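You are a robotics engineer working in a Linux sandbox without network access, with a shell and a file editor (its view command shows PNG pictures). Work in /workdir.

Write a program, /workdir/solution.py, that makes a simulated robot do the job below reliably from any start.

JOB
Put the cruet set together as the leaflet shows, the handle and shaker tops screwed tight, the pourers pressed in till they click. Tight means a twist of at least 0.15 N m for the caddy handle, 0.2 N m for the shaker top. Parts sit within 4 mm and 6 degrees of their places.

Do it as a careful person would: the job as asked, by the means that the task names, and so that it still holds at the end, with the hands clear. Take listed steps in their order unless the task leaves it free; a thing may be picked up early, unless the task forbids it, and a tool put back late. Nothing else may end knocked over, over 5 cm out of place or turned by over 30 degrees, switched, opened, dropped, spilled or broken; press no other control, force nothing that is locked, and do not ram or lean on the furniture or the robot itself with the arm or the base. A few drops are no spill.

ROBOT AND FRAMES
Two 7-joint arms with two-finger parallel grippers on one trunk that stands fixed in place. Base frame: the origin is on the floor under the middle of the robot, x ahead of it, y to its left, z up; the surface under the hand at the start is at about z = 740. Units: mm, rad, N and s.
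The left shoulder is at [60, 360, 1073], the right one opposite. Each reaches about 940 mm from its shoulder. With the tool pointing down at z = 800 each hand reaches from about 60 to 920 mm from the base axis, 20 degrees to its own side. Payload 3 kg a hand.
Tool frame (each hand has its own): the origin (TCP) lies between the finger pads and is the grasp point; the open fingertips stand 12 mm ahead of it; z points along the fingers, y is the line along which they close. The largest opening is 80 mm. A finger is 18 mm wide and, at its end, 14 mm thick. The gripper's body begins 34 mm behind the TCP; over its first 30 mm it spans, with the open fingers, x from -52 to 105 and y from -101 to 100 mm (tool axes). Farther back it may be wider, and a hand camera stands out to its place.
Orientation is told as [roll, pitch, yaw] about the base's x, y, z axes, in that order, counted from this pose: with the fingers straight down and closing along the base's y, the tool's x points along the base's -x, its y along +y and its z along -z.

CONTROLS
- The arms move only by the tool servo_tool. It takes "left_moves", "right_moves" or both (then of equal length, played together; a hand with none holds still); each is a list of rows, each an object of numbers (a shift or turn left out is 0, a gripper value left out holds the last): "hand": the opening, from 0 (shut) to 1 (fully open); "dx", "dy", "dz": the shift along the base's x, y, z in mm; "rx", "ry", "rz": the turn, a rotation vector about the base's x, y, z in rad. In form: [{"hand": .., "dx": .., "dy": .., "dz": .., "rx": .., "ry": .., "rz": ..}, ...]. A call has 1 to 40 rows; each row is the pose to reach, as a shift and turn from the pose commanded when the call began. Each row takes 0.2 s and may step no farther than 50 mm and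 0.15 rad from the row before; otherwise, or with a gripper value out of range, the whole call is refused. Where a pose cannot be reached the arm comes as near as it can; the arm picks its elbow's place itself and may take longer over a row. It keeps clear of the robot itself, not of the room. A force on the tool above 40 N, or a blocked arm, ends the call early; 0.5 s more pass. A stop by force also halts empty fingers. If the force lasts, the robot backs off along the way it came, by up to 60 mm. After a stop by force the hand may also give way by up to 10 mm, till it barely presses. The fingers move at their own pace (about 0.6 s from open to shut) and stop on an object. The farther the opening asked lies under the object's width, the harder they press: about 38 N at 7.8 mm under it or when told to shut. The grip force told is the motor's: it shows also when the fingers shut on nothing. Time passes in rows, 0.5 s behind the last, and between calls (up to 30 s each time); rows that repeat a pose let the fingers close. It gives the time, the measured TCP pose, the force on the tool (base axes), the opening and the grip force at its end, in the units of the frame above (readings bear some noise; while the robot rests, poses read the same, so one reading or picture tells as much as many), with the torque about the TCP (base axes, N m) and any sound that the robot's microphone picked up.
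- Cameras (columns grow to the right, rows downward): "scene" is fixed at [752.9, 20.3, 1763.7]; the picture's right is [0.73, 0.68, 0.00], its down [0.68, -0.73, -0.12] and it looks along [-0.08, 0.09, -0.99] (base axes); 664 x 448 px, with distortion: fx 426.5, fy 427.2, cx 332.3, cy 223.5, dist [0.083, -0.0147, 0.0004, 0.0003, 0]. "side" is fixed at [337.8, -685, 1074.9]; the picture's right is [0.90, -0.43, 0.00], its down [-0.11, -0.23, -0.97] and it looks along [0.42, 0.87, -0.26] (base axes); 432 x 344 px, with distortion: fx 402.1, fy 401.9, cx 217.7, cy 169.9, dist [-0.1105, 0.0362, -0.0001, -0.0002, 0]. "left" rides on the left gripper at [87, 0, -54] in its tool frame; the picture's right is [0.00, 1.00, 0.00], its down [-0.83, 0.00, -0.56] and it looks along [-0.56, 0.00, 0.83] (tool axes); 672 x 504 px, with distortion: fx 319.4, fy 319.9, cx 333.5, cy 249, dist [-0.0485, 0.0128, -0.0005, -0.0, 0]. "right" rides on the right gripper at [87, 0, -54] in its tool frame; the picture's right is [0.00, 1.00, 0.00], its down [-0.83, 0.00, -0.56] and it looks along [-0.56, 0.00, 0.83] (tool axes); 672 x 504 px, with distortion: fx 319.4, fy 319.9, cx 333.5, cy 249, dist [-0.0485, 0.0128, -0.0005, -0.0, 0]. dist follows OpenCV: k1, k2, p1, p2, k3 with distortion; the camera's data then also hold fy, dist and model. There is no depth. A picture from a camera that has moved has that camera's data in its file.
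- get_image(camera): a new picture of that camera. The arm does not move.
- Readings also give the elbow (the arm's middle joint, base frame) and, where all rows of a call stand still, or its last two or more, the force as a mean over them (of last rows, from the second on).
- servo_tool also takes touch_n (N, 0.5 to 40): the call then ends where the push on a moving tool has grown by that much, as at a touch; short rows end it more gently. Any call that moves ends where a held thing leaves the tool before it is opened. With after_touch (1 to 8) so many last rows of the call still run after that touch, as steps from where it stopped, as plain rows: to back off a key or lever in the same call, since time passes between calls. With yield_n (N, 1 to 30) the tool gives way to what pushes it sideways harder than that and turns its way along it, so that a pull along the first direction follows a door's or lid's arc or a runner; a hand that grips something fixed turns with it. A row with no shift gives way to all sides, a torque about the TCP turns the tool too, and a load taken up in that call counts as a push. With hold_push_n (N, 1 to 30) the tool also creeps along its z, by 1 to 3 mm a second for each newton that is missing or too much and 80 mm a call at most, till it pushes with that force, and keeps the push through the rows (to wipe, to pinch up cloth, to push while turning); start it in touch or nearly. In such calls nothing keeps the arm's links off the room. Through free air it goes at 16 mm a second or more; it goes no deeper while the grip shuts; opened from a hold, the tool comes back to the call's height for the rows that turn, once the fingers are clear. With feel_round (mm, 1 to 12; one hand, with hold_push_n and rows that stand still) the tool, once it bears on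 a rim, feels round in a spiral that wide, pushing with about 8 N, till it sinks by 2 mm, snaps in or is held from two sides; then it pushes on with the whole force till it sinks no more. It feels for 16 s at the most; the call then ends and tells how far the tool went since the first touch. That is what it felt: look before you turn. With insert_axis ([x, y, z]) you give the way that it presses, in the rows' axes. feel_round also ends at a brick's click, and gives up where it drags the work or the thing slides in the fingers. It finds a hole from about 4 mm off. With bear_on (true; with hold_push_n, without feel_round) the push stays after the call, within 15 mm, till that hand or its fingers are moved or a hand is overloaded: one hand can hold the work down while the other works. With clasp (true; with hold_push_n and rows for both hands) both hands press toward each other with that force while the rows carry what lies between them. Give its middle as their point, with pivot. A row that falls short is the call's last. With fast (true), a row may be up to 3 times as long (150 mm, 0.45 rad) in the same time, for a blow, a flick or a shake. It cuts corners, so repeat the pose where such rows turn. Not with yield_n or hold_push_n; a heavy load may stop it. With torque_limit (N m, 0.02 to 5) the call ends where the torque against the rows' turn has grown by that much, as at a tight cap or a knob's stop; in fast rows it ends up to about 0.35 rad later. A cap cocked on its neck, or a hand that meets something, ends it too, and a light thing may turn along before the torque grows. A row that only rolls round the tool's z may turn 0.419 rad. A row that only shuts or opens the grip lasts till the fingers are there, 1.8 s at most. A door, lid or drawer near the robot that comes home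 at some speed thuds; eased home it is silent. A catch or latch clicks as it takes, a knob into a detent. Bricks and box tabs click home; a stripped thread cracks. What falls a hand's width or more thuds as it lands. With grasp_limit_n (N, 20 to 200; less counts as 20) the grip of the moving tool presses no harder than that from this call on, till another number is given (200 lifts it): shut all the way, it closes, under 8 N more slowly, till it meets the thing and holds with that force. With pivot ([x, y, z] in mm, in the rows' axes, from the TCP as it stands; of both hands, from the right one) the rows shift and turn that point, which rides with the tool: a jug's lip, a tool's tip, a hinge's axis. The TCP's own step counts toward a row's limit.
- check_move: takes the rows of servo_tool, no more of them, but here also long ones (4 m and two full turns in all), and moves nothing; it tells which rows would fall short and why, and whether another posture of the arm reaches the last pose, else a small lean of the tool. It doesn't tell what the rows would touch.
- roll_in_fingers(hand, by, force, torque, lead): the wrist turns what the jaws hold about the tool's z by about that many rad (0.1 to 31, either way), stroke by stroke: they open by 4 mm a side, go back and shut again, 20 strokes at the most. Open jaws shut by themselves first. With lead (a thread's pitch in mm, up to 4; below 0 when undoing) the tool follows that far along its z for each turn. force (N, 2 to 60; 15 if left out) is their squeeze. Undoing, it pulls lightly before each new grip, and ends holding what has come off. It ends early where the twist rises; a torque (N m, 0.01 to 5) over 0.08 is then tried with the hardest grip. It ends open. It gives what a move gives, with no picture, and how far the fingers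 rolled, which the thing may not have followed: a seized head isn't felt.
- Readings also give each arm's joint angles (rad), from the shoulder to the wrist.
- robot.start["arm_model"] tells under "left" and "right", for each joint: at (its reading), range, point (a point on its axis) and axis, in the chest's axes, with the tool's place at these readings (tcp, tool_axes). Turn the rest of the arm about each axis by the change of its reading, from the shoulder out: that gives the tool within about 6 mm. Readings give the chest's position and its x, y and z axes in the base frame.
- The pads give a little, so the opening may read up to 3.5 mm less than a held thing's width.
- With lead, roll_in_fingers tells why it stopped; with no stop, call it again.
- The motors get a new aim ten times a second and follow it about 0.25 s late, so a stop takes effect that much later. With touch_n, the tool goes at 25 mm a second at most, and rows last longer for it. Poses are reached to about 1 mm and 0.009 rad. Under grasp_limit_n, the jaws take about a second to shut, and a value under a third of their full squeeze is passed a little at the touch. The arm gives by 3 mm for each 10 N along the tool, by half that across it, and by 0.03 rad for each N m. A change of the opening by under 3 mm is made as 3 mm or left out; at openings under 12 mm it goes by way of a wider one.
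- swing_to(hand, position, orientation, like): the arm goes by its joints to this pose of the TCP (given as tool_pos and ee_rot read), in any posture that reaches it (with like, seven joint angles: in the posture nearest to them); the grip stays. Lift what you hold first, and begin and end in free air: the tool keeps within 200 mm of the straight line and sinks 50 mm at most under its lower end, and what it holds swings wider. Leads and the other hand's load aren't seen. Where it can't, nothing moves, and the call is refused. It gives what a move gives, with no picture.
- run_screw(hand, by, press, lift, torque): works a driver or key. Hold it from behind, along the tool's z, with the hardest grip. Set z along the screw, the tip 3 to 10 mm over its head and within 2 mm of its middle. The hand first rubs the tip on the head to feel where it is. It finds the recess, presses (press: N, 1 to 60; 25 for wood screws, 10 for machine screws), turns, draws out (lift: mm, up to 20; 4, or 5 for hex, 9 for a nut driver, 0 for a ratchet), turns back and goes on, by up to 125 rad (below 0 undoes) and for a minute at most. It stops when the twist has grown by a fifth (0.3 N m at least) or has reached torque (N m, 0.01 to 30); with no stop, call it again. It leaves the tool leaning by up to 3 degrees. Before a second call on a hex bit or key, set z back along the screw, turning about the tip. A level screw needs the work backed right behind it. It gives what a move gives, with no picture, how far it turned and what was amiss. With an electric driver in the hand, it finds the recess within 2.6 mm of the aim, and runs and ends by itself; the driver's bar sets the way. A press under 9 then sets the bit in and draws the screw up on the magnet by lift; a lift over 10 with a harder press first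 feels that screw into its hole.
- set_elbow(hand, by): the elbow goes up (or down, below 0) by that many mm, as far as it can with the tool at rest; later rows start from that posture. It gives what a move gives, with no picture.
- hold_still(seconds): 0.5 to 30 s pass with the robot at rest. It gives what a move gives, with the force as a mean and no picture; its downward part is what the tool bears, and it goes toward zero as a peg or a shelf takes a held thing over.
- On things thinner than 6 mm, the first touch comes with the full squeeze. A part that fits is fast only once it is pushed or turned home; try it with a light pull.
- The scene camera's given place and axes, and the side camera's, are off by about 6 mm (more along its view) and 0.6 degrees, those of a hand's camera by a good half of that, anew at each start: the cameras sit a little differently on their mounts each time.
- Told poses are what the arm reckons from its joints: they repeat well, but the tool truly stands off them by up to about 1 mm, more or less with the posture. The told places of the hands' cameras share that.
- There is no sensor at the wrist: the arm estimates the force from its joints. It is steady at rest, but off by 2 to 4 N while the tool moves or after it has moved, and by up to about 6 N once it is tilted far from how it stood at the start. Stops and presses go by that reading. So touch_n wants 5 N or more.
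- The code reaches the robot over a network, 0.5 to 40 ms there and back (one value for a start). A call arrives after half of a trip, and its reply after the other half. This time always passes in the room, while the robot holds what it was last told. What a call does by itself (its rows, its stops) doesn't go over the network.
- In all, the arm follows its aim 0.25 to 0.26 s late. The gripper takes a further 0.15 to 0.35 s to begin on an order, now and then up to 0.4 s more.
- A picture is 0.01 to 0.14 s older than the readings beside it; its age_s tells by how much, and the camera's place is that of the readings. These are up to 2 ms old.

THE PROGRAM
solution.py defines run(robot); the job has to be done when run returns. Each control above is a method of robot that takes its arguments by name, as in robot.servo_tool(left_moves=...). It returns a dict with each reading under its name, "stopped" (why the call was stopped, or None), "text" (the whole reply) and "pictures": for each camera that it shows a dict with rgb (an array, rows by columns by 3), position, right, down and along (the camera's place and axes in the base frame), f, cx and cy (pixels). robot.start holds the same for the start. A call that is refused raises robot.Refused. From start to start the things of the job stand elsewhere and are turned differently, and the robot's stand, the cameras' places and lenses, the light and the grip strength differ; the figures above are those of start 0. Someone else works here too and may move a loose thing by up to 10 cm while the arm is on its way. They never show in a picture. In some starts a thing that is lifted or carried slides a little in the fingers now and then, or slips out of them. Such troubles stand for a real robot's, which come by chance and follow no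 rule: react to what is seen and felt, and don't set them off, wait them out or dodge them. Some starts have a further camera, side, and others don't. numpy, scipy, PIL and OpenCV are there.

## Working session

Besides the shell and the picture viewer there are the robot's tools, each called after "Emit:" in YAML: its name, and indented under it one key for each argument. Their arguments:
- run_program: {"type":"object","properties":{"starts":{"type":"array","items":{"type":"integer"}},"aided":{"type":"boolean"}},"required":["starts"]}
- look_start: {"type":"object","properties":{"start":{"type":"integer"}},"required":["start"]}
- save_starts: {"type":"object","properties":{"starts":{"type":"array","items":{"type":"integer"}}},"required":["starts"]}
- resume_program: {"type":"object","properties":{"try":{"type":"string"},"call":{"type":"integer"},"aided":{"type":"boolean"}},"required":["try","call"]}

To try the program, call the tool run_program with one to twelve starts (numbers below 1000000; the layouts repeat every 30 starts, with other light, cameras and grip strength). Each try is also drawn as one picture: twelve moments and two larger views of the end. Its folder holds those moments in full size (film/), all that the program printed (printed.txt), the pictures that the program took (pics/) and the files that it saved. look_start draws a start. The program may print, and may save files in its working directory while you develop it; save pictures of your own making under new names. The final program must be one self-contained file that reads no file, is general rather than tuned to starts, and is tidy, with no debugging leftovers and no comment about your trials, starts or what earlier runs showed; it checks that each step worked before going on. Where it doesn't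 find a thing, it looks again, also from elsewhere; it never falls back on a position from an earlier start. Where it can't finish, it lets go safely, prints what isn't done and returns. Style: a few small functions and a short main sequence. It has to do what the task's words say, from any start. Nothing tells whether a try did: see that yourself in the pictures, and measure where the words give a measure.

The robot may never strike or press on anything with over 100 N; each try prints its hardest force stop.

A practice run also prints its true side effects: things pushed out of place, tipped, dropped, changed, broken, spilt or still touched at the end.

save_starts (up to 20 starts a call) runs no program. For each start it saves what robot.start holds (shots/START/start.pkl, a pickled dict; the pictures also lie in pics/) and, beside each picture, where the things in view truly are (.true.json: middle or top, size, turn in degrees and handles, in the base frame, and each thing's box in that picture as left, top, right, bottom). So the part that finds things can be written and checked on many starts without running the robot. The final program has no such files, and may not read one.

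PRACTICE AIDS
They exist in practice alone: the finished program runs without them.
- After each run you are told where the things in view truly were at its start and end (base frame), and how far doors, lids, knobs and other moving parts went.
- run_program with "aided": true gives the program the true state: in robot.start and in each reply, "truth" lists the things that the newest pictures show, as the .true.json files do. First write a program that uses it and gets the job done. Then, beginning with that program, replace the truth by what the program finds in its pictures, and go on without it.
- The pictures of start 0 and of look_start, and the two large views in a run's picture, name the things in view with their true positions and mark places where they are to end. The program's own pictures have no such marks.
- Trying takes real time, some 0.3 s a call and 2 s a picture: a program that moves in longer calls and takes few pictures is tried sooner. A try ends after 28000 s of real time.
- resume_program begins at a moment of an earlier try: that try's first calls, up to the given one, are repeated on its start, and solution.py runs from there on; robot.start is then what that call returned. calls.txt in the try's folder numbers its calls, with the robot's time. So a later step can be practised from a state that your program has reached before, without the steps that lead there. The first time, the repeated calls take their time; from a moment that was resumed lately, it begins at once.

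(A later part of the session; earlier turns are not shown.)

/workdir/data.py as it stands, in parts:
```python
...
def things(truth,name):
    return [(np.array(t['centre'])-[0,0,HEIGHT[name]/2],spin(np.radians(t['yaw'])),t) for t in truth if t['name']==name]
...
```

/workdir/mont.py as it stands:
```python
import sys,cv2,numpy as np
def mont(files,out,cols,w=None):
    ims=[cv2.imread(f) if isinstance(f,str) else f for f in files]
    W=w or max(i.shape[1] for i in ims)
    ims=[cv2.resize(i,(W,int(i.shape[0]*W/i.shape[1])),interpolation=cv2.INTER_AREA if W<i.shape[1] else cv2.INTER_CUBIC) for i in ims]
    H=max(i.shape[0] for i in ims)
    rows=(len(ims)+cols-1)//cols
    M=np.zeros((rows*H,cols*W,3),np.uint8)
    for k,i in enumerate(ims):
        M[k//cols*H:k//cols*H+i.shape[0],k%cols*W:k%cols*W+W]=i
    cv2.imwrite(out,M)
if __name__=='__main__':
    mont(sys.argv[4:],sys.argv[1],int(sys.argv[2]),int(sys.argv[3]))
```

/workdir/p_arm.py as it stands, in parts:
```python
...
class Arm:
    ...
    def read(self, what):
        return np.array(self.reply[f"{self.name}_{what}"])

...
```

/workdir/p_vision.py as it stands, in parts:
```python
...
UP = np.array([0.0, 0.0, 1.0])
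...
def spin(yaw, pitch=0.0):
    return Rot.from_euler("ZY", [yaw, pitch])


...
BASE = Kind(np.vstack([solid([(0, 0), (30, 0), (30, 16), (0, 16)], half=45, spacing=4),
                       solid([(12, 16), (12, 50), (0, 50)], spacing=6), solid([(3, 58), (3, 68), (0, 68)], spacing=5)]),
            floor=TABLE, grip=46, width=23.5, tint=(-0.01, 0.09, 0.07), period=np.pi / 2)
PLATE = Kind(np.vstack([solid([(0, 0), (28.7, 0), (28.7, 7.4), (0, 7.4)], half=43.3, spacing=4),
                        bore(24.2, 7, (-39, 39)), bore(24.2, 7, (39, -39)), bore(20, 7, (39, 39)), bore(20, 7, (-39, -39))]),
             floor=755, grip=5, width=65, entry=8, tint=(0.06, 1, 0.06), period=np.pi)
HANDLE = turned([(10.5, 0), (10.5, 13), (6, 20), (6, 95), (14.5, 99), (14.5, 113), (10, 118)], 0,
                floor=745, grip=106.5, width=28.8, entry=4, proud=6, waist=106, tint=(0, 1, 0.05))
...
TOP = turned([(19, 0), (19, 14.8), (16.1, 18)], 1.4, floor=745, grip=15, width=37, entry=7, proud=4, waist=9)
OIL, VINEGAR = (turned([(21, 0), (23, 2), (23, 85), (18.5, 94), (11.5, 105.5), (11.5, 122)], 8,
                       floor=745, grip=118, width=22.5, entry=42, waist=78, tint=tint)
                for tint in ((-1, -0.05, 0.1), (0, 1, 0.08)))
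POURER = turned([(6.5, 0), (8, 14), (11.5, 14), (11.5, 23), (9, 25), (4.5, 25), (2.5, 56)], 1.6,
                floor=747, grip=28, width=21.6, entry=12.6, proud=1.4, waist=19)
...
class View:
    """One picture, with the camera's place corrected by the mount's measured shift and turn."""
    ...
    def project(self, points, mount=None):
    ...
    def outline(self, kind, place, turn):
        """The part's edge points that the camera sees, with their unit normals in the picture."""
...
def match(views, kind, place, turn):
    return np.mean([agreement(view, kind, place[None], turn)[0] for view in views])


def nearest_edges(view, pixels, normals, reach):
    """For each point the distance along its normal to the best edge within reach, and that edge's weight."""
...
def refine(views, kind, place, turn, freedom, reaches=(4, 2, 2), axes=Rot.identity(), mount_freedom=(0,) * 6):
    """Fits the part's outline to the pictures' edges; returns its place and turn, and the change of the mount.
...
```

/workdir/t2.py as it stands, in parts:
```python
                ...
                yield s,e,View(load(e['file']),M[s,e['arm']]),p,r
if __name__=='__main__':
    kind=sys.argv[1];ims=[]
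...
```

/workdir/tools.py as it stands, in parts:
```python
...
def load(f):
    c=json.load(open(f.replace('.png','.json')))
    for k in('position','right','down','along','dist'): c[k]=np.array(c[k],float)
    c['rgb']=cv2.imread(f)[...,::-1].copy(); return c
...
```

View /workdir/runs/016_start2/film.png

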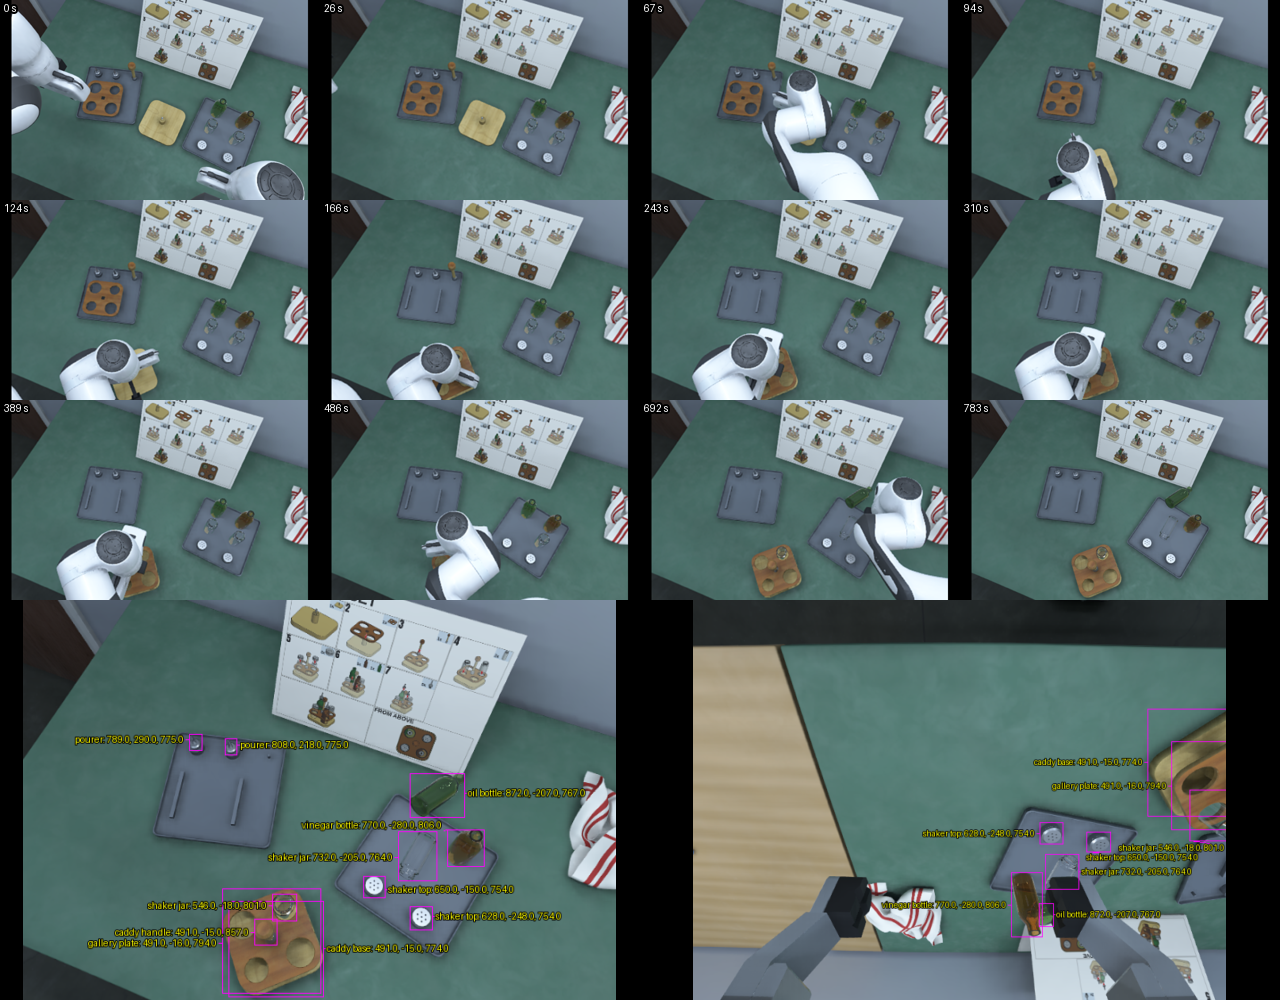

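```bash
cd /workdir && sed -n 228,262p runs/016_start2/printed.txt | cut -c1-200; sed -n 150,175p runs/016_start2/printed.txt | cut -c1-200; grep -n "" runs/016_start2/calls.txt | sed -n 236,262p | cut -c1-200
```

```text
 locate first jar 0.52 (array([ 734.32, -209.3 ,  746.56]),)
   pic 67 right 467.7
   measure first jar 0.66 [ 733.85 -208.04  745.73] [-0.46  1.25 -0.83] [0. 0. 0.]
     T first jar err [-0.15  1.96  0.73] true [734.0, -210.0, 790.0] yaw 85.0 tilt 0
   pic 68 right 471.8
   measure first jar 0.68 [ 733.54 -208.21  746.05] [-0.32 -0.17  0.32] [0. 0. 0.]
     T first jar err [-0.46  1.79  1.05] true [734.0, -210.0, 790.0] yaw 85.0 tilt 0
   pic 69 right 474.3
   measure first jar 0.65 [ 733.58 -208.35  745.78] [ 0.05 -0.14 -0.27] [0. 0. 0.]
     T first jar err [-0.42  1.65  0.78] true [734.0, -210.0, 790.0] yaw 85.0 tilt 0
 grasp first jar 476.5 [ 734.2 -208.8  821.4    0.     0.     0. ] 37.1 43.2
 carry first jar 843.6184178538372 [592.76 -96.23 844.95   0.     0.     0.5 ]
 carry first jar 846.1 [545.87 -17.97 880.85   0.     0.     0.5 ]
   pic 70 right 485.8
   measure first jar 0.12 [544.02 -17.32 802.96] [-0.47  0.95 -0.72] [-0.43 -0.02  0.  ]
     T first jar err [-27.42  -8.53  13.68] true [572.0, -10.0, 835.0] yaw 106.0 tilt 38
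Trouble: the first jar is not where it was
 carry first jar 880.8685022177209 [ 734.2  -208.8   880.87    0.      0.      0.  ]
   pic 71 right 490.6
   measure first jar 0.07 [ 733.87 -207.74  803.27] [ 0.04  0.08 -1.31] [0.05 0.12 0.  ]
     T first jar err [-28.08   6.22  13.58] true [762.0, -214.0, 836.0] yaw 77.0 tilt 38
   stop 494.1 [ 734.6 -208.1  835.1    0.     0.    -0. ] [-1.6 -0.1  0.9] stopped in row 14 (right hand): the force on the tool changed by as much as was asked; the commanded pose now lies on the row
   pic 72 right 499.8
   pic 73 right 503.2
   search [(0.83, 490.0, -15.0, 791.0), (0.4, 483.0, -16.0, 790.0), (0.37, 482.0, -14.0, 790.0), (0.24, 482.0, -16.0, 789.0)]
 caddy 0.83 [489.8  -15.13 790.94] -47.57088279541814
   seat gallery plate 0.83 [-0.14  0.02  0.86] [  0.14  -0.48 -47.51] True True
   seat handle 0.66 [0.14 0.53 0.12] [  0.09  -0.03 -47.57] True True
   seat first jar 0.09 [ 0.26 -0.3   0.48] [  0.17   0.02 -47.57] False False
     T base err [-0.2   0.87  0.  ] true [490.0, -16.0, 774.0] yaw -47.0 tilt 0
     T gallery plate err [-1.34  1.9   0.86] true [491.0, -17.0, 794.0] yaw -48.0 tilt 0
     T handle err [-0.2   1.43  0.98] true [490.0, -16.0, 857.0] yaw 167.0 tilt 0
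     T first jar err [ 2.92  6.35 40.48] true [731.0, -214.0, 764.0] yaw 80.0 tilt 90
   pic 74 right 506.0
   pic 75 right 508.2
   measure handle 0.62 [476.62  -8.39 804.27] [ 2.11 -0.66 -0.2 ] [0. 0. 0.]
     T handle err [-0.54 -1.05  1.27] true [477.0, -7.0, 862.0] yaw -154.0 tilt 0
   stroke 259.2 9 2.99 [479.1   -6.9  905.7   -0.01  -0.01  -1.49] [0.3 1.5 6.6] [ 0.4  -0.1  -0.07]
   pic 49 left 266.9
   measure handle 0.61 [478.72  -9.07 803.62] [ 2.1  -0.68 -0.65] [0. 0. 0.]
     T handle err [-0.44 -0.73  0.61] true [479.0, -8.0, 862.0] yaw 34.0 tilt 0
   stroke 274.8 9 3.0 [480.5   -8.4  905.7    0.    -0.01  -1.5 ] [ 2.4 -0.4  6.1] [ 0.31  0.12 -0.12]
   pic 50 left 282.4
   measure handle 0.61 [480.26 -10.94 803.25] [ 1.54 -1.87 -0.37] [0. 0. 0.]
     T handle err [-0.9  -0.6   1.25] true [481.0, -10.0, 861.0] yaw -138.0 tilt 0
   stroke 293.1 9 3.0 [481.1  -8.8 906.7  -0.   -0.   -1.5] [-3.1  3.7  8.3] [ 0.11 -0.06 -0.13]
   pic 51 left 300.9
   measure handle 0.63 [480.42 -11.34 802.79] [ 0.17 -0.4  -0.46] [0. 0. 0.]
     T handle err [-0.73 -1.    0.79] true [481.0, -10.0, 861.0] yaw 50.0 tilt 0
   stroke 309.7 9 3.0 [481.8 -10.2 905.   -0.   -0.   -1.5] [-1.3  4.6  6.9] [ 0.15 -0.1  -0.13]
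   pic 52 left 317.3
   measure handle 0.65 [481.5  -12.2  802.19] [ 1.08 -0.86 -0.6 ] [0. 0. 0.]
     T handle err [-0.66 -0.86  1.19] true [482.0, -11.0, 860.0] yaw -121.0 tilt 0
   stroke 325.3 9 3.0 [483.2  -11.5  905.8   -0.    -0.01  -1.5 ] [ 1.7 -0.2  8.1] [0.07 0.32 0.02]
   pic 53 left 333.2
   measure handle 0.61 [482.72 -13.28 801.91] [ 1.22 -1.08 -0.28] [0. 0. 0.]
     T handle err [-0.44 -0.94  0.91] true [483.0, -12.0, 860.0] yaw 67.0 tilt 0
   stroke 341.1 9 3.0 [484.6 -11.4 905.8   0.   -0.   -1.5] [-0.1  4.8  7.4] [ 0.1  -0.25 -0.11]
   pic 54 left 348.9
   measure handle 0.61 [483.85 -14.22 801.35] [ 1.13 -0.94 -0.56] [0. 0. 0.]
     T handle err [-0.3  -0.88  1.35] true [484.0, -13.0, 859.0] yaw -105.0 tilt 0
236:236 463.2 s get_image
237:237 465.6 s servo_tool
238:238 466.7 s servo_tool
239:239 467.7 s servo_tool
240:240 467.7 s get_image
241:241 471.8 s servo_tool
242:242 471.8 s get_image
243:243 474.3 s servo_tool
244:244 474.3 s get_image
245:245 475.4 s servo_tool
246:246 476.5 s servo_tool
247:247 480.0 s servo_tool
248:248 485.8 s servo_tool
249:249 485.9 s get_image
250:250 486.7 s servo_tool
251:251 490.6 s servo_tool
252:252 490.6 s get_image
253:253 494.1 s servo_tool
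254:254 495.0 s servo_tool
255:255 496.3 s servo_tool
256:256 498.7 s servo_tool
257:257 499.8 s servo_tool
258:258 499.8 s get_image
259:259 503.2 s servo_tool
260:260 503.3 s get_image
261:261 506.0 s servo_tool
262:262 506.0 s get_image
```

```bash
cd /workdir && ls runs/016_start2/pics | grep png | sed -n 72,78p; ls runs/016_start2/film; python3 - <<'EOF'
import glob,cv2
from mont import mont
fs=[f for f in sorted(glob.glob('runs/016_start2/pics/*.png')) if '/000_' not in f]
mont([cv2.rotate(cv2.imread(f),cv2.ROTATE_180) for f in fs[68:71]]+[sorted(glob.glob('runs/016_start2/film/*'))[9]],'v/a.png',2,640)
EOF
```

```text
281_right.png
283_right.png
289_right.png
292_right.png
298_right.png
300_right.png
302_right.png
00_0s.png
01_26s.png
02_67s.png
03_94s.png
04_124s.png
05_166s.png
06_243s.png
07_310s.png
08_389s.png
09_486s.png
10_692s.png
11_783s.png
```

View /workdir/v/a.png

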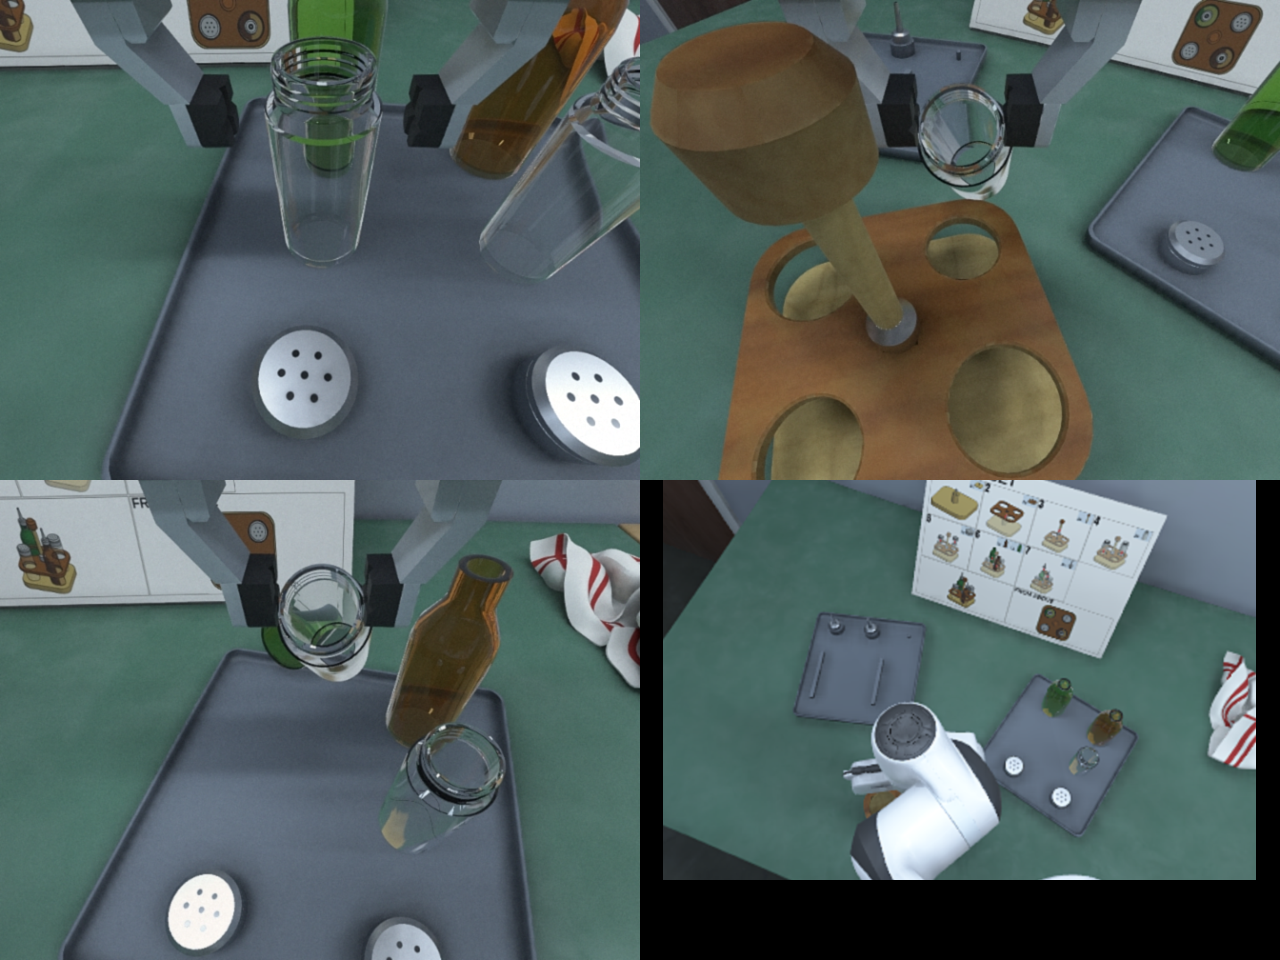

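```bash
cd /workdir && for s in 0 1 3 4 5 6 7; do echo "== $s"; grep -h "calibrate" runs/016_start$s/printed.txt | tail -2 | cut -c1-130; grep -h -B1 "skew\|set_down\|Trouble" runs/016_start$s/printed.txt | grep -v "^--\|stop \|align\|stopped\|seat\| T .* true .*XX" | python3 -c "
import sys,re
out=''
for l in sys.stdin:
    l=l.rstrip()
    if l.startswith('     T'): last=re.sub(r'true.*tilt','tilt',l.strip()[2:]).replace('of the ','')
    elif 'skew' in l: out+='\n'+last+' | '+l.strip()[5:]
    elif 'set_down' in l: out+=' | z '+l.split()[-1].strip(']') if l.split()[-1]!=']' else ' | z '+l.split()[-2]
    elif 'Trouble' in l: out+=' !!'+l[9:40]
print(re.sub(' +',' ',out))
"; done
```

```text
== 0
 calibrate left [446.79 107.85 739.7 ] [0.91 0.91 0.89 0.92] [-0.52 -1.74  2.7   0.08 -0.7  -0.34]
 calibrate right [446.01 109.51 739.7 ] [0.9  0.9  0.91 0.89] [ 0.35 -1.17  4.3  -0.11  0.3  -0.01]

base err [ 1.22 -1.67 -0.7 ] tilt 0 | left [ 0.24 -2.02 0.09] | z -0.3
gallery plate err [-0.01 -2.35 0.79] tilt 0 | left [ 1.29 -1.84 0.8 ] | z 0.7
handle err [-0.18 -0.73 -1.1 ] tilt 0 | left [-0.81 -0.85 -1. ] | z 0.09 !!the handle is not where it was
first jar err [ 0.21 -0.75 -0.03] tilt 0 | right [-1.01 -0.56 -0.03] | z 0.25
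second jar err [ 0.52 0.75 -0.06] tilt 0 | right [ 1.13 -0.49 -0.66] | z 0.27
top first jar err [-0.4 0.26 0.71] tilt 0 | right [-0.41 0.08 -0.49] | z 1.42
top second jar err [0.77 1.46 1.14] tilt 0 | right [ 0.56 -0.51 0.53] | z 1.07
oil bottle err [-0.91 -0.51 0.53] tilt 1 | right [ 0.65 -0.08 -0.07] | z 0.44
vinegar bottle err [-0.43 0.71 0.36] tilt 0 | right [ 0.46 -0.9 -0.25] | z 0.13
pourer oil bottle err [ 0.27 -2.37 -0.76] tilt 0 | left [-0.8 -1.84 -1.16] | z -0.08
pourer vinegar bottle err [ 0.42 -1.96 -0.54] tilt 0 | left [-0.6 -1.97 -0.73] | z 1.02
== 1
 calibrate left [476.42  93.18 740.99] [0.9  0.92 0.93 0.9 ] [-2.06  2.07 -1.14 -0.05 -0.11 -0.11]
 calibrate right [474.85  91.8  740.99] [0.92 0.91 0.93 0.89] [-2.9   1.3   2.51  0.38 -0.16 -0.05]

base err [1.95 0.41 0.49] tilt 0 | left [-0.55 -0.99 -0.18] | z 0.99
gallery plate err [1.98 0.01 2.2 ] tilt 0 | left [1.78 0.2 0. ] | z 2.21
handle err [1.51 0.84 1.97] tilt 0 | left [ 0.4 -1.63 -0.03] | z 0.48 !!the handle is not where it was !!the handle is not where it was !!the handle is not where it was !!the handle is not where it was
== 3
 calibrate right [388.87   6.05 740.48] [0.85 0.85 0.87 0.86] [ 0.29  0.14 -4.59  0.17 -0.01  0.17]
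 calibrate left [389.54   3.11 740.48] [0.9  0.9  0.9  0.89] [ 0.48  0.73 -2.72 -0.01 -0.27 -0.24]

base err [0.23 0.72 0.08] tilt 0 | right [ 0.2 -0.24 0.28] | z 0.48
gallery plate err [ 0.55 -2.03 0.86] tilt 0 | left [-0.65 -1.83 -0.05] | z 1.06
handle err [ 0.24 -1.53 0.6 ] tilt 1 | left [-1.11 -0.21 -0.1 ] | z 0.45
first jar err [-0.86 0.56 0.55] tilt 1 | right [-1.13 0.28 0.35] | z 0.34
second jar err [0.29 1.91 0.82] tilt 0 | right [ 0.05 -0.66 1.42] | z 0.71
top first jar err [-0.63 1.22 0.74] tilt 0 | right [-0.12 0.55 0.04] | z 1.11
top second jar err [0.35 1.6 1.77] tilt 0 | right [ 0.19 -0.91 0.96] | z 6.88 | z 1.68
oil bottle err [-0.82 0.73 0.78] tilt 1 | right [-0.65 0.38 0.57] | z -0.2
vinegar bottle err [-0.16 1.66 0.57] tilt 0 | right [ 0.52 -1.07 1.37] | z 0.25 !!the caddy is not to be seen !!the caddy is not to be seen !!the caddy is not to be seen !!the caddy is not to be seen
== 4
 calibrate left [425.1   97.95 740.32] [0.91 0.91 0.93 0.89] [-0.45  0.14 -4.24 -0.28 -0.31 -0.05]
 calibrate right [423.98  96.   740.32] [0.89 0.88 0.91 0.88] [-2.13 -2.29 -7.55  0.05 -0.11  0.04]

base err [1.32 1.2 0.12] tilt 0 | left [-0.54 0.7 0.12] | z 0.32
gallery plate err [1.46 1.7 0.7 ] tilt 0 | left [1.25 1.21 0.5 ] | z 0.9
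handle err [0.71 0.89 0.83] tilt 0 | left [-0.27 -1.05 0.13] | z 0.66
first jar err [ 0.52 -0.69 1. ] tilt 0 | right [-1.31 -0.99 1.9 ] | z -0.23 !!the first jar does not sit in i !!the first jar does not sit in i !!the first jar does not sit in i
first jar err [ 3.69 -0.56 -3.99] tilt 2 | right [ 2.1 -1.04 -1.69] | z 33.96 | z 33.87 | z -3.81 !!the first jar does not go into 
first jar err [ 3.46 -0.31 -3.78] tilt 1 | right [ 2.41 -1.5 -1.82] | z -1.49
== 5
 calibrate left [391.76 117.73 740.44] [0.88 0.91 0.92 0.91] [ 1.14 -1.27 -0.53  0.09  0.24 -0.15]
 calibrate right [390.18 118.26 740.44] [0.89 0.88 0.9  0.87] [-0.84  0.39 -1.86 -0.27 -0.07 -0.56]

base err [ 1.02 -0.45 -0.05] tilt 0 | left [-1.16 -1.01 0.44] | z 0.44
gallery plate err [ 0.8 -0.85 1.46] tilt 0 | left [-0.21 -0.74 0.66] | z 1.16
handle err [ 0.5 -0.14 0.13] tilt 1 | left [-1.27 -0.63 -1.17] | z -0.12 !!the handle is not where it was !!the handle is not where it was
first jar err [-0.57 -0.33 0.59] tilt 0 | right [-0.06 -0.1 1.29] | z 0.56
second jar err [-1.65 -0.34 -3.2 ] tilt 1 | right [-0.94 0.22 0. ] | z -3.83 | z -3.83 | z -3.94 !!the second jar does not go into
second jar err [ 0.94 -0.31 -3.78] tilt 0 | right [-0.99 -0.04 -0.38] | z -0.97
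second jar err [-0.37 -0.36 0.64] tilt 1 | right [-0.71 0.15 1.83] | z 0.27
top first jar err [-0.81 -0.75 1.31] tilt 0 | right [-0.35 -0.17 0.41] | z 2.32
top second jar err [0.16 0.18 1.12] tilt 0 | right [-0.04 -0.16 -0.08] | z 1.3
oil bottle err [-0.77 -0.09 0.91] tilt 0 | right [ 0.36 -0.27 -0.09] | z 0.46
vinegar bottle err [ 0.19 -0.17 0.31] tilt 0 | right [ 1.45 0.02 -0.5 ] | z 0.65 !!the caddy is not to be seen !!the caddy is not to be seen !!the caddy is not to be seen !!the caddy is not to be seen
== 6
 calibrate right [478.14  -3.41 740.26] [0.9  0.88 0.91 0.87] [-3.33  0.62  5.2  -0.08 -0.54  0.55]
 calibrate left [476.83  -4.88 740.26] [0.87 0.87 0.88 0.88] [-1.92  3.48 -7.2  -0.05 -0.4  -0.12]

base err [ 0.36 -0.79 0.56] tilt 0 | right [ 0.39 -1.25 -0.13] | z 0.26
gallery plate err [-1.31 -0.27 1.25] tilt 0 | left [-0.8 -0.78 -0.14] | z 0.85
handle err [-1.57 -0.97 1.07] tilt 0 | left [0.47 1.51 0.12] | z 1.37
first jar err [-0.84 0.28 0.45] tilt 1 | right [ 0.09 0.47 -0.06] | z 0.63
second jar err [-0.24 0.31 -0.15] tilt 1 | right [-0.41 -0.76 -0.05] | z -0.13
top first jar err [-0.36 0.12 0.17] tilt 0 | right [0.33 0.75 0.07] | z 1.83
top second jar err [-0.6 0.35 0.86] tilt 0 | right [ 0.71 -1.02 -0.23] | z 0.68
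oil bottle err [-1.08 -0.31 0.12] tilt 0 | right [ 0.71 0.64 -0.39] | z -0.08
vinegar bottle err [-0.25 -0.25 0.27] tilt 0 | right [-1.37 0.12 0.26] | z 0.2 !!the caddy is not to be seen !!the caddy is not to be seen !!the caddy is not to be seen !!the caddy is not to be seen
== 7
 calibrate left [487.36 150.16 739.63] [0.89 0.9  0.89 0.91] [-3.31  1.77  5.28  0.27  0.42 -0.17]
 calibrate right [485.97 150.13 739.63] [0.92 0.87 0.9  0.86] [-2.34  0.34  0.94  0.1  -0.02  0.08]

base err [ 0.97 -0.44 -0.18] tilt 0 | left [-0.6 -1.04 -1.88] | z -0.37
gallery plate err [ 1.53 -1.11 0.87] tilt 0 | left [ 0.23 -0.61 -0.03] | z 0.47
handle err [ 1.01 0.18 -0.16] tilt 0 | left [-1.43 -0.69 -0.57] | z -0.2 !!the handle is not where it was !!the handle is not where it was !!the handle is not where it was !!the handle is not where it was
```

```bash
cd /workdir && cat > rl.py <<'EOF'
import pickle,glob,re,numpy as np
from tools import load,hcat,vcat
from data import *
def runlog(run,s):
    d=f'runs/{run}_start{s}/';L=pickle.load(open(d+'log.pkl','rb'))
    fs=[f for f in sorted(glob.glob(d+'pics/*.png')) if '/000_' not in f]
    assert len(fs)==len(L),(len(fs),len(L))
    for e,f in zip(L,fs): e['file']=f
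    import os
    txt=open(d+('log.txt' if os.path.exists(d+'log.txt') else 'printed.txt')).read().split('\n');k=None
    for l in txt:
        m=re.match(r'\s+pic (\d+)',l)
        if m: k=int(m.group(1))-1;L[k]['after']=[]
        elif k is not None: L[k]['after'].append(l)
    return L
def view(e,mount=None): return View(load(e['file']),e['mount'] if mount is None else mount)
EOF
cat > t10.py <<'EOF'
from rl import *
from scipy.optimize import least_squares
import sys
def tilted(d,tcp,w):
    R=Rot.from_rotvec(w);d=dict(d)
    d['position']=tcp+R.apply(d['position']-tcp)
    for k in('right','down','along'): d[k]=R.apply(d[k])
    return d
for s in (0,1,3,4,5,6,7):
    L=runlog('016',s)
    idx=[k for k,e in enumerate(L) if any(' calibrate' in l for l in e['after'])][-2:]
    for k in idx:
        es=L[k-3:k+1];arm=es[0]['arm'];m0=L[[j for j in range(k+1,len(L)) if L[j]['arm']==arm][0]]['mount'] if any(L[j]['arm']==arm for j in range(k+1,len(L))) else None
        if m0 is None: continue
        p,r,_=things(es[0]['truth'],'caddy base')[0]
        ds=[load(e['file']) for e in es]
        obs=[]
        for d in ds:
            v=View(d,m0);pp,rr,_=refine([v],BASE,p,r,(3,3,3,.01,.01,.05),(8,4,2,2))
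            pts,n=v.outline(BASE,pp,rr);uv=v.project(pp+rr.apply(pts));g,w=nearest_edges(v,uv,n,2)
            ok=(w>.3)&(abs(g)<1.0);obs.append((pts[ok],uv[ok]+g[ok,None]*n[ok],n[ok]))
        vs=[View(d,m0) for d in ds]
        def res(x,tw):
            out=[]
            for v,d,e,(pts,uv,n) in zip(vs,ds,es,obs):
                P=p+[x[0],x[1],x[11]]+(spin(x[2])*r).apply(pts);tcp=e['pose'][:3]
                P=tcp+Rot.from_rotvec([x[9],x[10],0]).inv().apply(P-tcp)
                out.append(((v.project(P,x[3:9])-uv)*n).sum(1))
            return np.r_[np.hstack(out)/3,x[3:6]/5,x[6:9]/.01,x[9:11]/tw,x[11]/.01]
        line=f'{s} {arm:5s}'
        for tw in (1e-6,.005):
            x=least_squares(res,np.r_[0,0,0,m0,0,0,0],args=(tw,),x_scale=[1,1,.01,1,1,1,.01,.01,.01,.01,.01,1]).x
            sk=[]
            for e in L[k:]:
                if e['arm']==arm and any('skew' in l for l in e['after']):
                    l=[l for l in e['after'] if 'measure' in l][0];nm=re.match(r'\s+measure (.*?) [\d-]',l).group(1)
                    kind={'gal':PLATE,'han':HANDLE,'top':TOP,'oil':OIL,'vin':VINEGAR,'pou':POURER}.get(nm[:3])
                    if kind is None: continue
                    _,pp,rv,*_=[q for q in e['parts'] if q[0]==nm][0];H=Rot.from_euler('xyz',e['pose'][3:])
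                    pp,rr,_=refine([view(e,x[3:9])],kind,pp,Rot.from_rotvec(rv),(1,3,3,.01,.01,.02*bool(kind.period)),(12,6,3,2,2),H)
                    sk.append(H.inv().apply(pp+rr.apply(kind.grip*UP)-e['pose'][:3])[1])
            line+=f' | rms {np.sqrt(np.mean(res(x,tw)[:-9]**2))*3:.3f} p {x[:2].round(1)} tilt {(x[9:11]*1000).round(0)} skew {np.round(sk,1)}'
        print(line,flush=True)
EOF
python3 t10.py
```

```text
0 left  | rms 0.552 p [-0.5 -2.2] tilt [0. 0.] skew [-1.6 -0.7 -1.6 -1.7] | rms 0.543 p [-0.5 -2. ] tilt [2. 1.] skew [-1.5 -0.6 -1.5 -1.6]
0 right | rms 0.443 p [-1.1 -0.5] tilt [0. 0.] skew [ 0.1 -0.5 -0.1 -0.9] | rms 0.431 p [-1.3 -0.3] tilt [1. 1.] skew [ 0.2 -0.3  0.1 -0.8]
1 left  | rms 0.396 p [1.4 0.2] tilt [ 0. -0.] skew [ 0.3 -1.5] | rms 0.383 p [1.6 0.3] tilt [ 1. -1.] skew [ 0.5 -1.3]
3 right | rms 0.433 p [-1.1  1. ] tilt [-0.  0.] skew [ 0.6 -0.8  0.4 -1. ] | rms 0.432 p [-1.2  1. ] tilt [-0.  0.] skew [ 0.6 -0.8  0.4 -1. ]
3 left  | rms 0.421 p [-0.5 -1.9] tilt [0. 0.] skew [-1.8 -0.2] | rms 0.420 p [-0.5 -1.9] tilt [0. 0.] skew [-1.8 -0.2]
4 left  | rms 0.425 p [1.1 1. ] tilt [ 0. -0.] skew [ 1.3 -0.9] | rms 0.418 p [1.2 1.1] tilt [ 1. -1.] skew [ 1.5 -0.8]
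4 right | rms 0.538 p [ 0.1 -1. ] tilt [ 0. -0.] skew [] | rms 0.516 p [ 0.3 -0.8] tilt [ 2. -2.] skew []
5 left  | rms 0.404 p [ 0.7 -0.3] tilt [-0.  0.] skew [-0.8 -0.7] | rms 0.396 p [ 0.6 -0.4] tilt [-1.  1.] skew [-1.  -0.8]
5 right | rms 0.467 p [-0.9  0.2] tilt [0. 0.] skew [-0.1 -0.  -0.2  0.1] | rms 0.464 p [-1.   0.3] tilt [1. 1.] skew [ 0.   0.1 -0.1  0.2]
6 right | rms 0.433 p [0.2 0.5] tilt [0. 0.] skew [ 0.8 -1.   0.6  0.2] | rms 0.430 p [0.1 0.6] tilt [1. 0.] skew [ 0.9 -1.   0.7  0.3]
6 left  | rms 0.449 p [-1.1 -0.9] tilt [ 0. -0.] skew [-0.7  1.5] | rms 0.445 p [-1.  -0.8] tilt [ 1. -1.] skew [-0.6  1.7]
7 left  | rms 0.442 p [ 1.4 -0.8] tilt [-0. -0.] skew [-0.5 -0.7] | rms 0.428 p [ 1.6 -1. ] tilt [-1. -2.] skew [-0.6 -0.8]
```

```bash
cd /workdir && cat > t11.py <<'EOF'
from rl import *
import json
for s in (0,3,4):
    L=runlog('016',s)
    for arm in('left','right'):
        rows=[]
        for e in L:
            if e['arm']!=arm: continue
            c=json.load(open(e['file'].replace('.png','.json')));H=Rot.from_euler('xyz',e['pose'][3:])
            A=np.array([c['right'],c['down'],c['along']])
            rows.append([*e['pose'][[0,1,2,5]],*H.inv().apply(c['position']-e['pose'][:3]),*(1000*H.inv().apply(A[2])),1000*H.inv().apply(A[0])[0]])
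        rows=np.array(rows)
        print(s,arm,'mean',rows[:,4:].mean(0),'std',rows[:,4:].std(0))
        if s==0 and arm=='left': print(rows[:24])
print(c)
EOF
python3 t11.py
```

```text
0 left mean [ -86.68   -1.07   52.84  562.61   -0.64 -826.72   -0.24] std [1.08 0.49 0.16 1.05 0.83 0.71 0.7 ]
[[ 476.2   179.6  1080.6    -0.41  -85.8    -1.16   52.83  563.8    -0.7  -825.88    0.29]
 [ 583.8   248.3   979.6    -1.12  -85.17   -0.44   52.85  563.85    0.95 -825.8    -1.92]
 [ 494.4    47.9   980.1     0.29  -86.67   -1.52   52.87  562.61   -0.72 -826.73   -0.29]
 [ 568.2   371.5  1090.5    -0.5   -85.73   -0.99   52.68  563.91   -1.94 -825.89    0.9 ]
 [ 556.8   254.5  1089.      0.31  -86.72   -1.53   53.17  562.23   -1.26 -827.03   -0.21]
 [ 661.2   398.9   953.8    -0.38  -85.9    -1.5    52.72  564.55   -0.36 -825.38   -0.64]
 [ 661.4   347.3   954.9     0.42  -86.87   -1.73   52.94  561.83   -1.53 -827.26    0.1 ]
 [ 614.8   145.7   954.1    -0.81  -85.66   -1.01   52.93  563.08    0.28 -826.38   -0.35]
 [ 594.9   100.8   953.7    -0.01  -86.28   -1.8    52.7   562.94   -0.77 -826.5     0.2 ]
 [ 658.9    98.8   945.2    -0.    -86.19   -1.26   52.97  563.16   -1.75 -826.43    1.29]
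 [ 660.4   100.1   835.6    -0.    -86.49   -1.47   52.97  562.66   -1.55 -826.63    0.89]
 [ 659.5    99.1   785.8     0.    -86.41   -1.62   53.03  562.86   -0.88 -826.58   -0.6 ]
 [ 447.    108.    814.2     0.51  -87.15   -1.83   52.62  563.31   -0.66 -826.18    0.31]
 [ 448.4   109.8   950.2    -0.58  -85.45   -0.82   52.83  563.77   -1.11 -825.94    1.5 ]
 [ 448.4   108.7   830.1    -0.58  -85.56   -0.86   52.86  563.87    0.18 -825.85    0.03]
 [ 449.3   106.8   860.1    -2.08  -85.45    0.89   52.7   563.02    1.21 -826.52    0.84]
 [ 444.8   108.5   859.8     0.92  -87.74   -1.16   52.8   562.4    -2.27 -826.91    0.34]
 [ 448.1   110.5   965.     -0.8   -85.27   -0.95   52.81  563.08    0.05 -826.51    0.08]
 [ 444.3   110.8   964.9     0.8   -87.39   -1.2    53.27  561.38   -1.86 -827.52   -0.11]
 [ 602.    400.6   954.     -0.38  -86.09   -1.29   52.77  563.03   -0.96 -826.34   -0.28]
 [ 600.6   349.4   954.1     0.43  -86.99   -1.71   52.73  563.36   -0.71 -826.17   -0.07]
 [ 661.3   374.3   945.2    -0.67  -85.52   -1.19   52.94  563.64    0.92 -826.06   -0.82]
 [ 661.2   375.2   789.9    -0.67  -85.51   -0.95   52.54  563.42   -0.78 -826.16   -0.89]
 [ 660.9   374.4   760.5    -0.67  -85.19   -1.17   52.95  562.49    0.31 -826.82   -0.68]]
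0 right mean [ -87.21    0.07   53.1   562.79   -0.64 -826.6    -0.1 ] std [0.66 0.49 0.18 0.81 1.13 0.56 0.62]
3 left mean [ -86.98   -0.73   52.84  562.1    -0.11 -827.07    0.14] std [0.99 0.7  0.18 0.53 0.57 0.37 0.66]
3 right mean [ -87.08    0.21   53.17  562.13   -0.2  -827.05    0.25] std [0.56 0.56 0.15 0.56 0.69 0.39 0.63]
4 left mean [ -85.72    0.49   52.81  561.49   -1.12 -827.48    1.41] std [0.68 1.08 0.17 0.85 1.02 0.58 0.59]
4 right mean [ -86.3    -0.76   53.07  561.45   -1.14 -827.52    1.49] std [0.51 0.41 0.16 0.7  0.77 0.47 0.56]
{'position': [417.8, 65.6, 932.9], 'right': [-0.3879, 0.9217, -0.0056], 'down': [0.7542, 0.3209, 0.5728], 'along': [0.5296, 0.218, -0.8197], 'f': 319.4, 'cx': 333.5, 'cy': 249.0, 'fy': 319.9, 'dist': [-0.0485, 0.0128, -0.0005, -0.0, 0], 'model': 'radial', 'age_s': 0.085}
```

```bash
cd /workdir && cat > t10.py <<'EOF'
from rl import *
from scipy.optimize import least_squares
import sys
def mk(e,mode):
    d=load(e['file'])
    if mode=='C':
        H=Rot.from_euler('xyz',e['pose'][3:]);a=np.arcsin(.5625)
        d['right'],d['down'],d['along']=H.apply([[0,1,0],[np.cos(a),0,np.sin(a)],[np.sin(a),0,-np.cos(a)]])
    if mode!='A': d['position']=e['pose'][:3]-42*d['down']-93.5*d['along']
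    return d
def job(s):
    L=runlog('016',s);lines=[]
    idx=[k for k,e in enumerate(L) if any(' calibrate' in l for l in e['after'])][-2:]
    for k in idx:
        es=L[k-3:k+1];arm=es[0]['arm'];m0=L[[j for j in range(k+1,len(L)) if L[j]['arm']==arm][0]]['mount'] if any(L[j]['arm']==arm for j in range(k+1,len(L))) else None
        if m0 is None: continue
        p,r,_=things(es[0]['truth'],'caddy base')[0]
        ds=[load(e['file']) for e in es]
        obs=[]
        for d in ds:
            v=View(d,m0);pp,rr,_=refine([v],BASE,p,r,(3,3,3,.01,.01,.05),(8,4,2,2))
            pts,n=v.outline(BASE,pp,rr);uv=v.project(pp+rr.apply(pts));g,w=nearest_edges(v,uv,n,2)
            ok=(w>.3)&(abs(g)<1.0);obs.append((pts[ok],uv[ok]+g[ok,None]*n[ok],n[ok]))
        line=f'{s} {arm:5s}'
        for mode in 'ABC':
            vs=[View(mk(e,mode),m0) for e in es]
            def res(x):
                out=[]
                for v,e,(pts,uv,n) in zip(vs,es,obs):
                    P=p+[x[0],x[1],0]+(spin(x[2])*r).apply(pts)
                    out.append(((v.project(P,x[3:9])-uv)*n).sum(1))
                return np.r_[np.hstack(out)/3,x[3:6]/5,x[6:9]/.01]
            x=least_squares(res,np.r_[0,0,0,m0],x_scale=[1,1,.01,1,1,1,.01,.01,.01]).x
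            sk=[]
            for e in L[k:]:
                if e['arm']==arm and any('skew' in l for l in e['after']):
                    l=[l for l in e['after'] if 'measure' in l][0];nm=re.match(r'\s+measure (.*?) [\d-]',l).group(1)
                    kind={'gal':PLATE,'han':HANDLE,'top':TOP,'oil':OIL,'vin':VINEGAR,'pou':POURER}.get(nm[:3])
                    if kind is None: continue
                    _,pp,rv,*_=[q for q in e['parts'] if q[0]==nm][0];H=Rot.from_euler('xyz',e['pose'][3:])
                    pp,rr,_=refine([View(mk(e,mode),x[3:9])],kind,pp,Rot.from_rotvec(rv),(1,3,3,.01,.01,.02*bool(kind.period)),(12,6,3,2,2),H)
                    sk.append(H.inv().apply(pp+rr.apply(kind.grip*UP)-e['pose'][:3])[1])
            line+=f' |{mode} {np.sqrt(np.mean(res(x)[:-6]**2))*3:.3f} p {x[:2].round(1)} sk {np.round(sk,1)}'
        lines.append(re.sub(' +',' ',line))
    return '\n'.join(lines)
if __name__=='__main__':
    from multiprocessing import Pool
    print('\n'.join(Pool(4).map(job,(0,1,3,4,5,6,7))))
EOF
nproc; python3 t10.py
```

```text
2
0 left |A 0.552 p [-0.5 -2.2] sk [-1.6 -0.7 -1.6 -1.7] |B 0.472 p [-0.9 -0.7] sk [-0.2 -0.1 -0.1 -0.1] |C 0.438 p [-1. -0.5] sk [-0.1 -0. -0.1 -0.1]
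0 right |A 0.443 p [-1.1 -0.5] sk [ 0.1 -0.5 -0.1 -0.9] |B 0.414 p [-0.1 -0.3] sk [-0.3 -0.3 -0.5 -0.3] |C 0.399 p [-0.3 -0.2] sk [-0.2 -0.2 -0.4 -0.2]
1 left |A 0.396 p [1.4 0.2] sk [ 0.3 -1.5] |B 0.417 p [-0.1 -0.3] sk [-0.2 -0.1] |C 0.432 p [-0.1 -0.2] sk [-0.2 -0.1]
3 right |A 0.433 p [-1.1 1. ] sk [ 0.6 -0.8 0.4 -1. ] |B 0.398 p [-0.3 0.6] sk [ 0. -0. -0.2 0. ] |C 0.399 p [-0.2 0.7] sk [ 0.1 -0. -0.2 0.1]
3 left |A 0.421 p [-0.5 -1.9] sk [-1.8 -0.2] |B 0.435 p [-0.2 -0.4] sk [-0.1 0. ] |C 0.469 p [-0.2 -0.4] sk [-0.1 0. ]
4 left |A 0.425 p [1.1 1. ] sk [ 1.3 -0.9] |B 0.394 p [-0. -0.1] sk [-0.2 -0.2] |C 0.393 p [0.1 0.1] sk [-0. -0.]
4 right |A 0.538 p [ 0.1 -1. ] sk [] |B 0.506 p [-0.7 -0.1] sk [] |C 0.485 p [-0.5 0. ] sk []
5 left |A 0.404 p [ 0.7 -0.3] sk [-0.8 -0.7] |B 0.410 p [-0.2 0.7] sk [0.4 0.4] |C 0.423 p [-0.3 0.7] sk [0.4 0.3]
5 right |A 0.467 p [-0.9 0.2] sk [-0.1 -0. -0.2 0.1] |B 0.452 p [-0.3 0.7] sk [-0.2 -0.2 -0.4 -0.2] |C 0.433 p [-0.4 0.6] sk [-0.1 -0.1 -0.3 -0.1]
6 right |A 0.433 p [0.2 0.5] sk [ 0.8 -1. 0.6 0.2] |B 0.423 p [ 0.5 -0.4] sk [-0.2 -0.2 -0.2 -0.1] |C 0.436 p [ 0.6 -0.3] sk [-0.1 -0.1 -0.2 -0. ]
6 left |A 0.449 p [-1.1 -0.9] sk [-0.7 1.5] |B 0.408 p [ 0.4 -0.2] sk [-0. -0.] |C 0.411 p [ 0.3 -0.1] sk [0.1 0.1]
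7 left |A 0.442 p [ 1.4 -0.8] sk [-0.6 -0.7] |B 0.382 p [ 0.2 -0. ] sk [0.2 0.2] |C 0.377 p [ 0.2 -0.1] sk [0.1 0.2]
```

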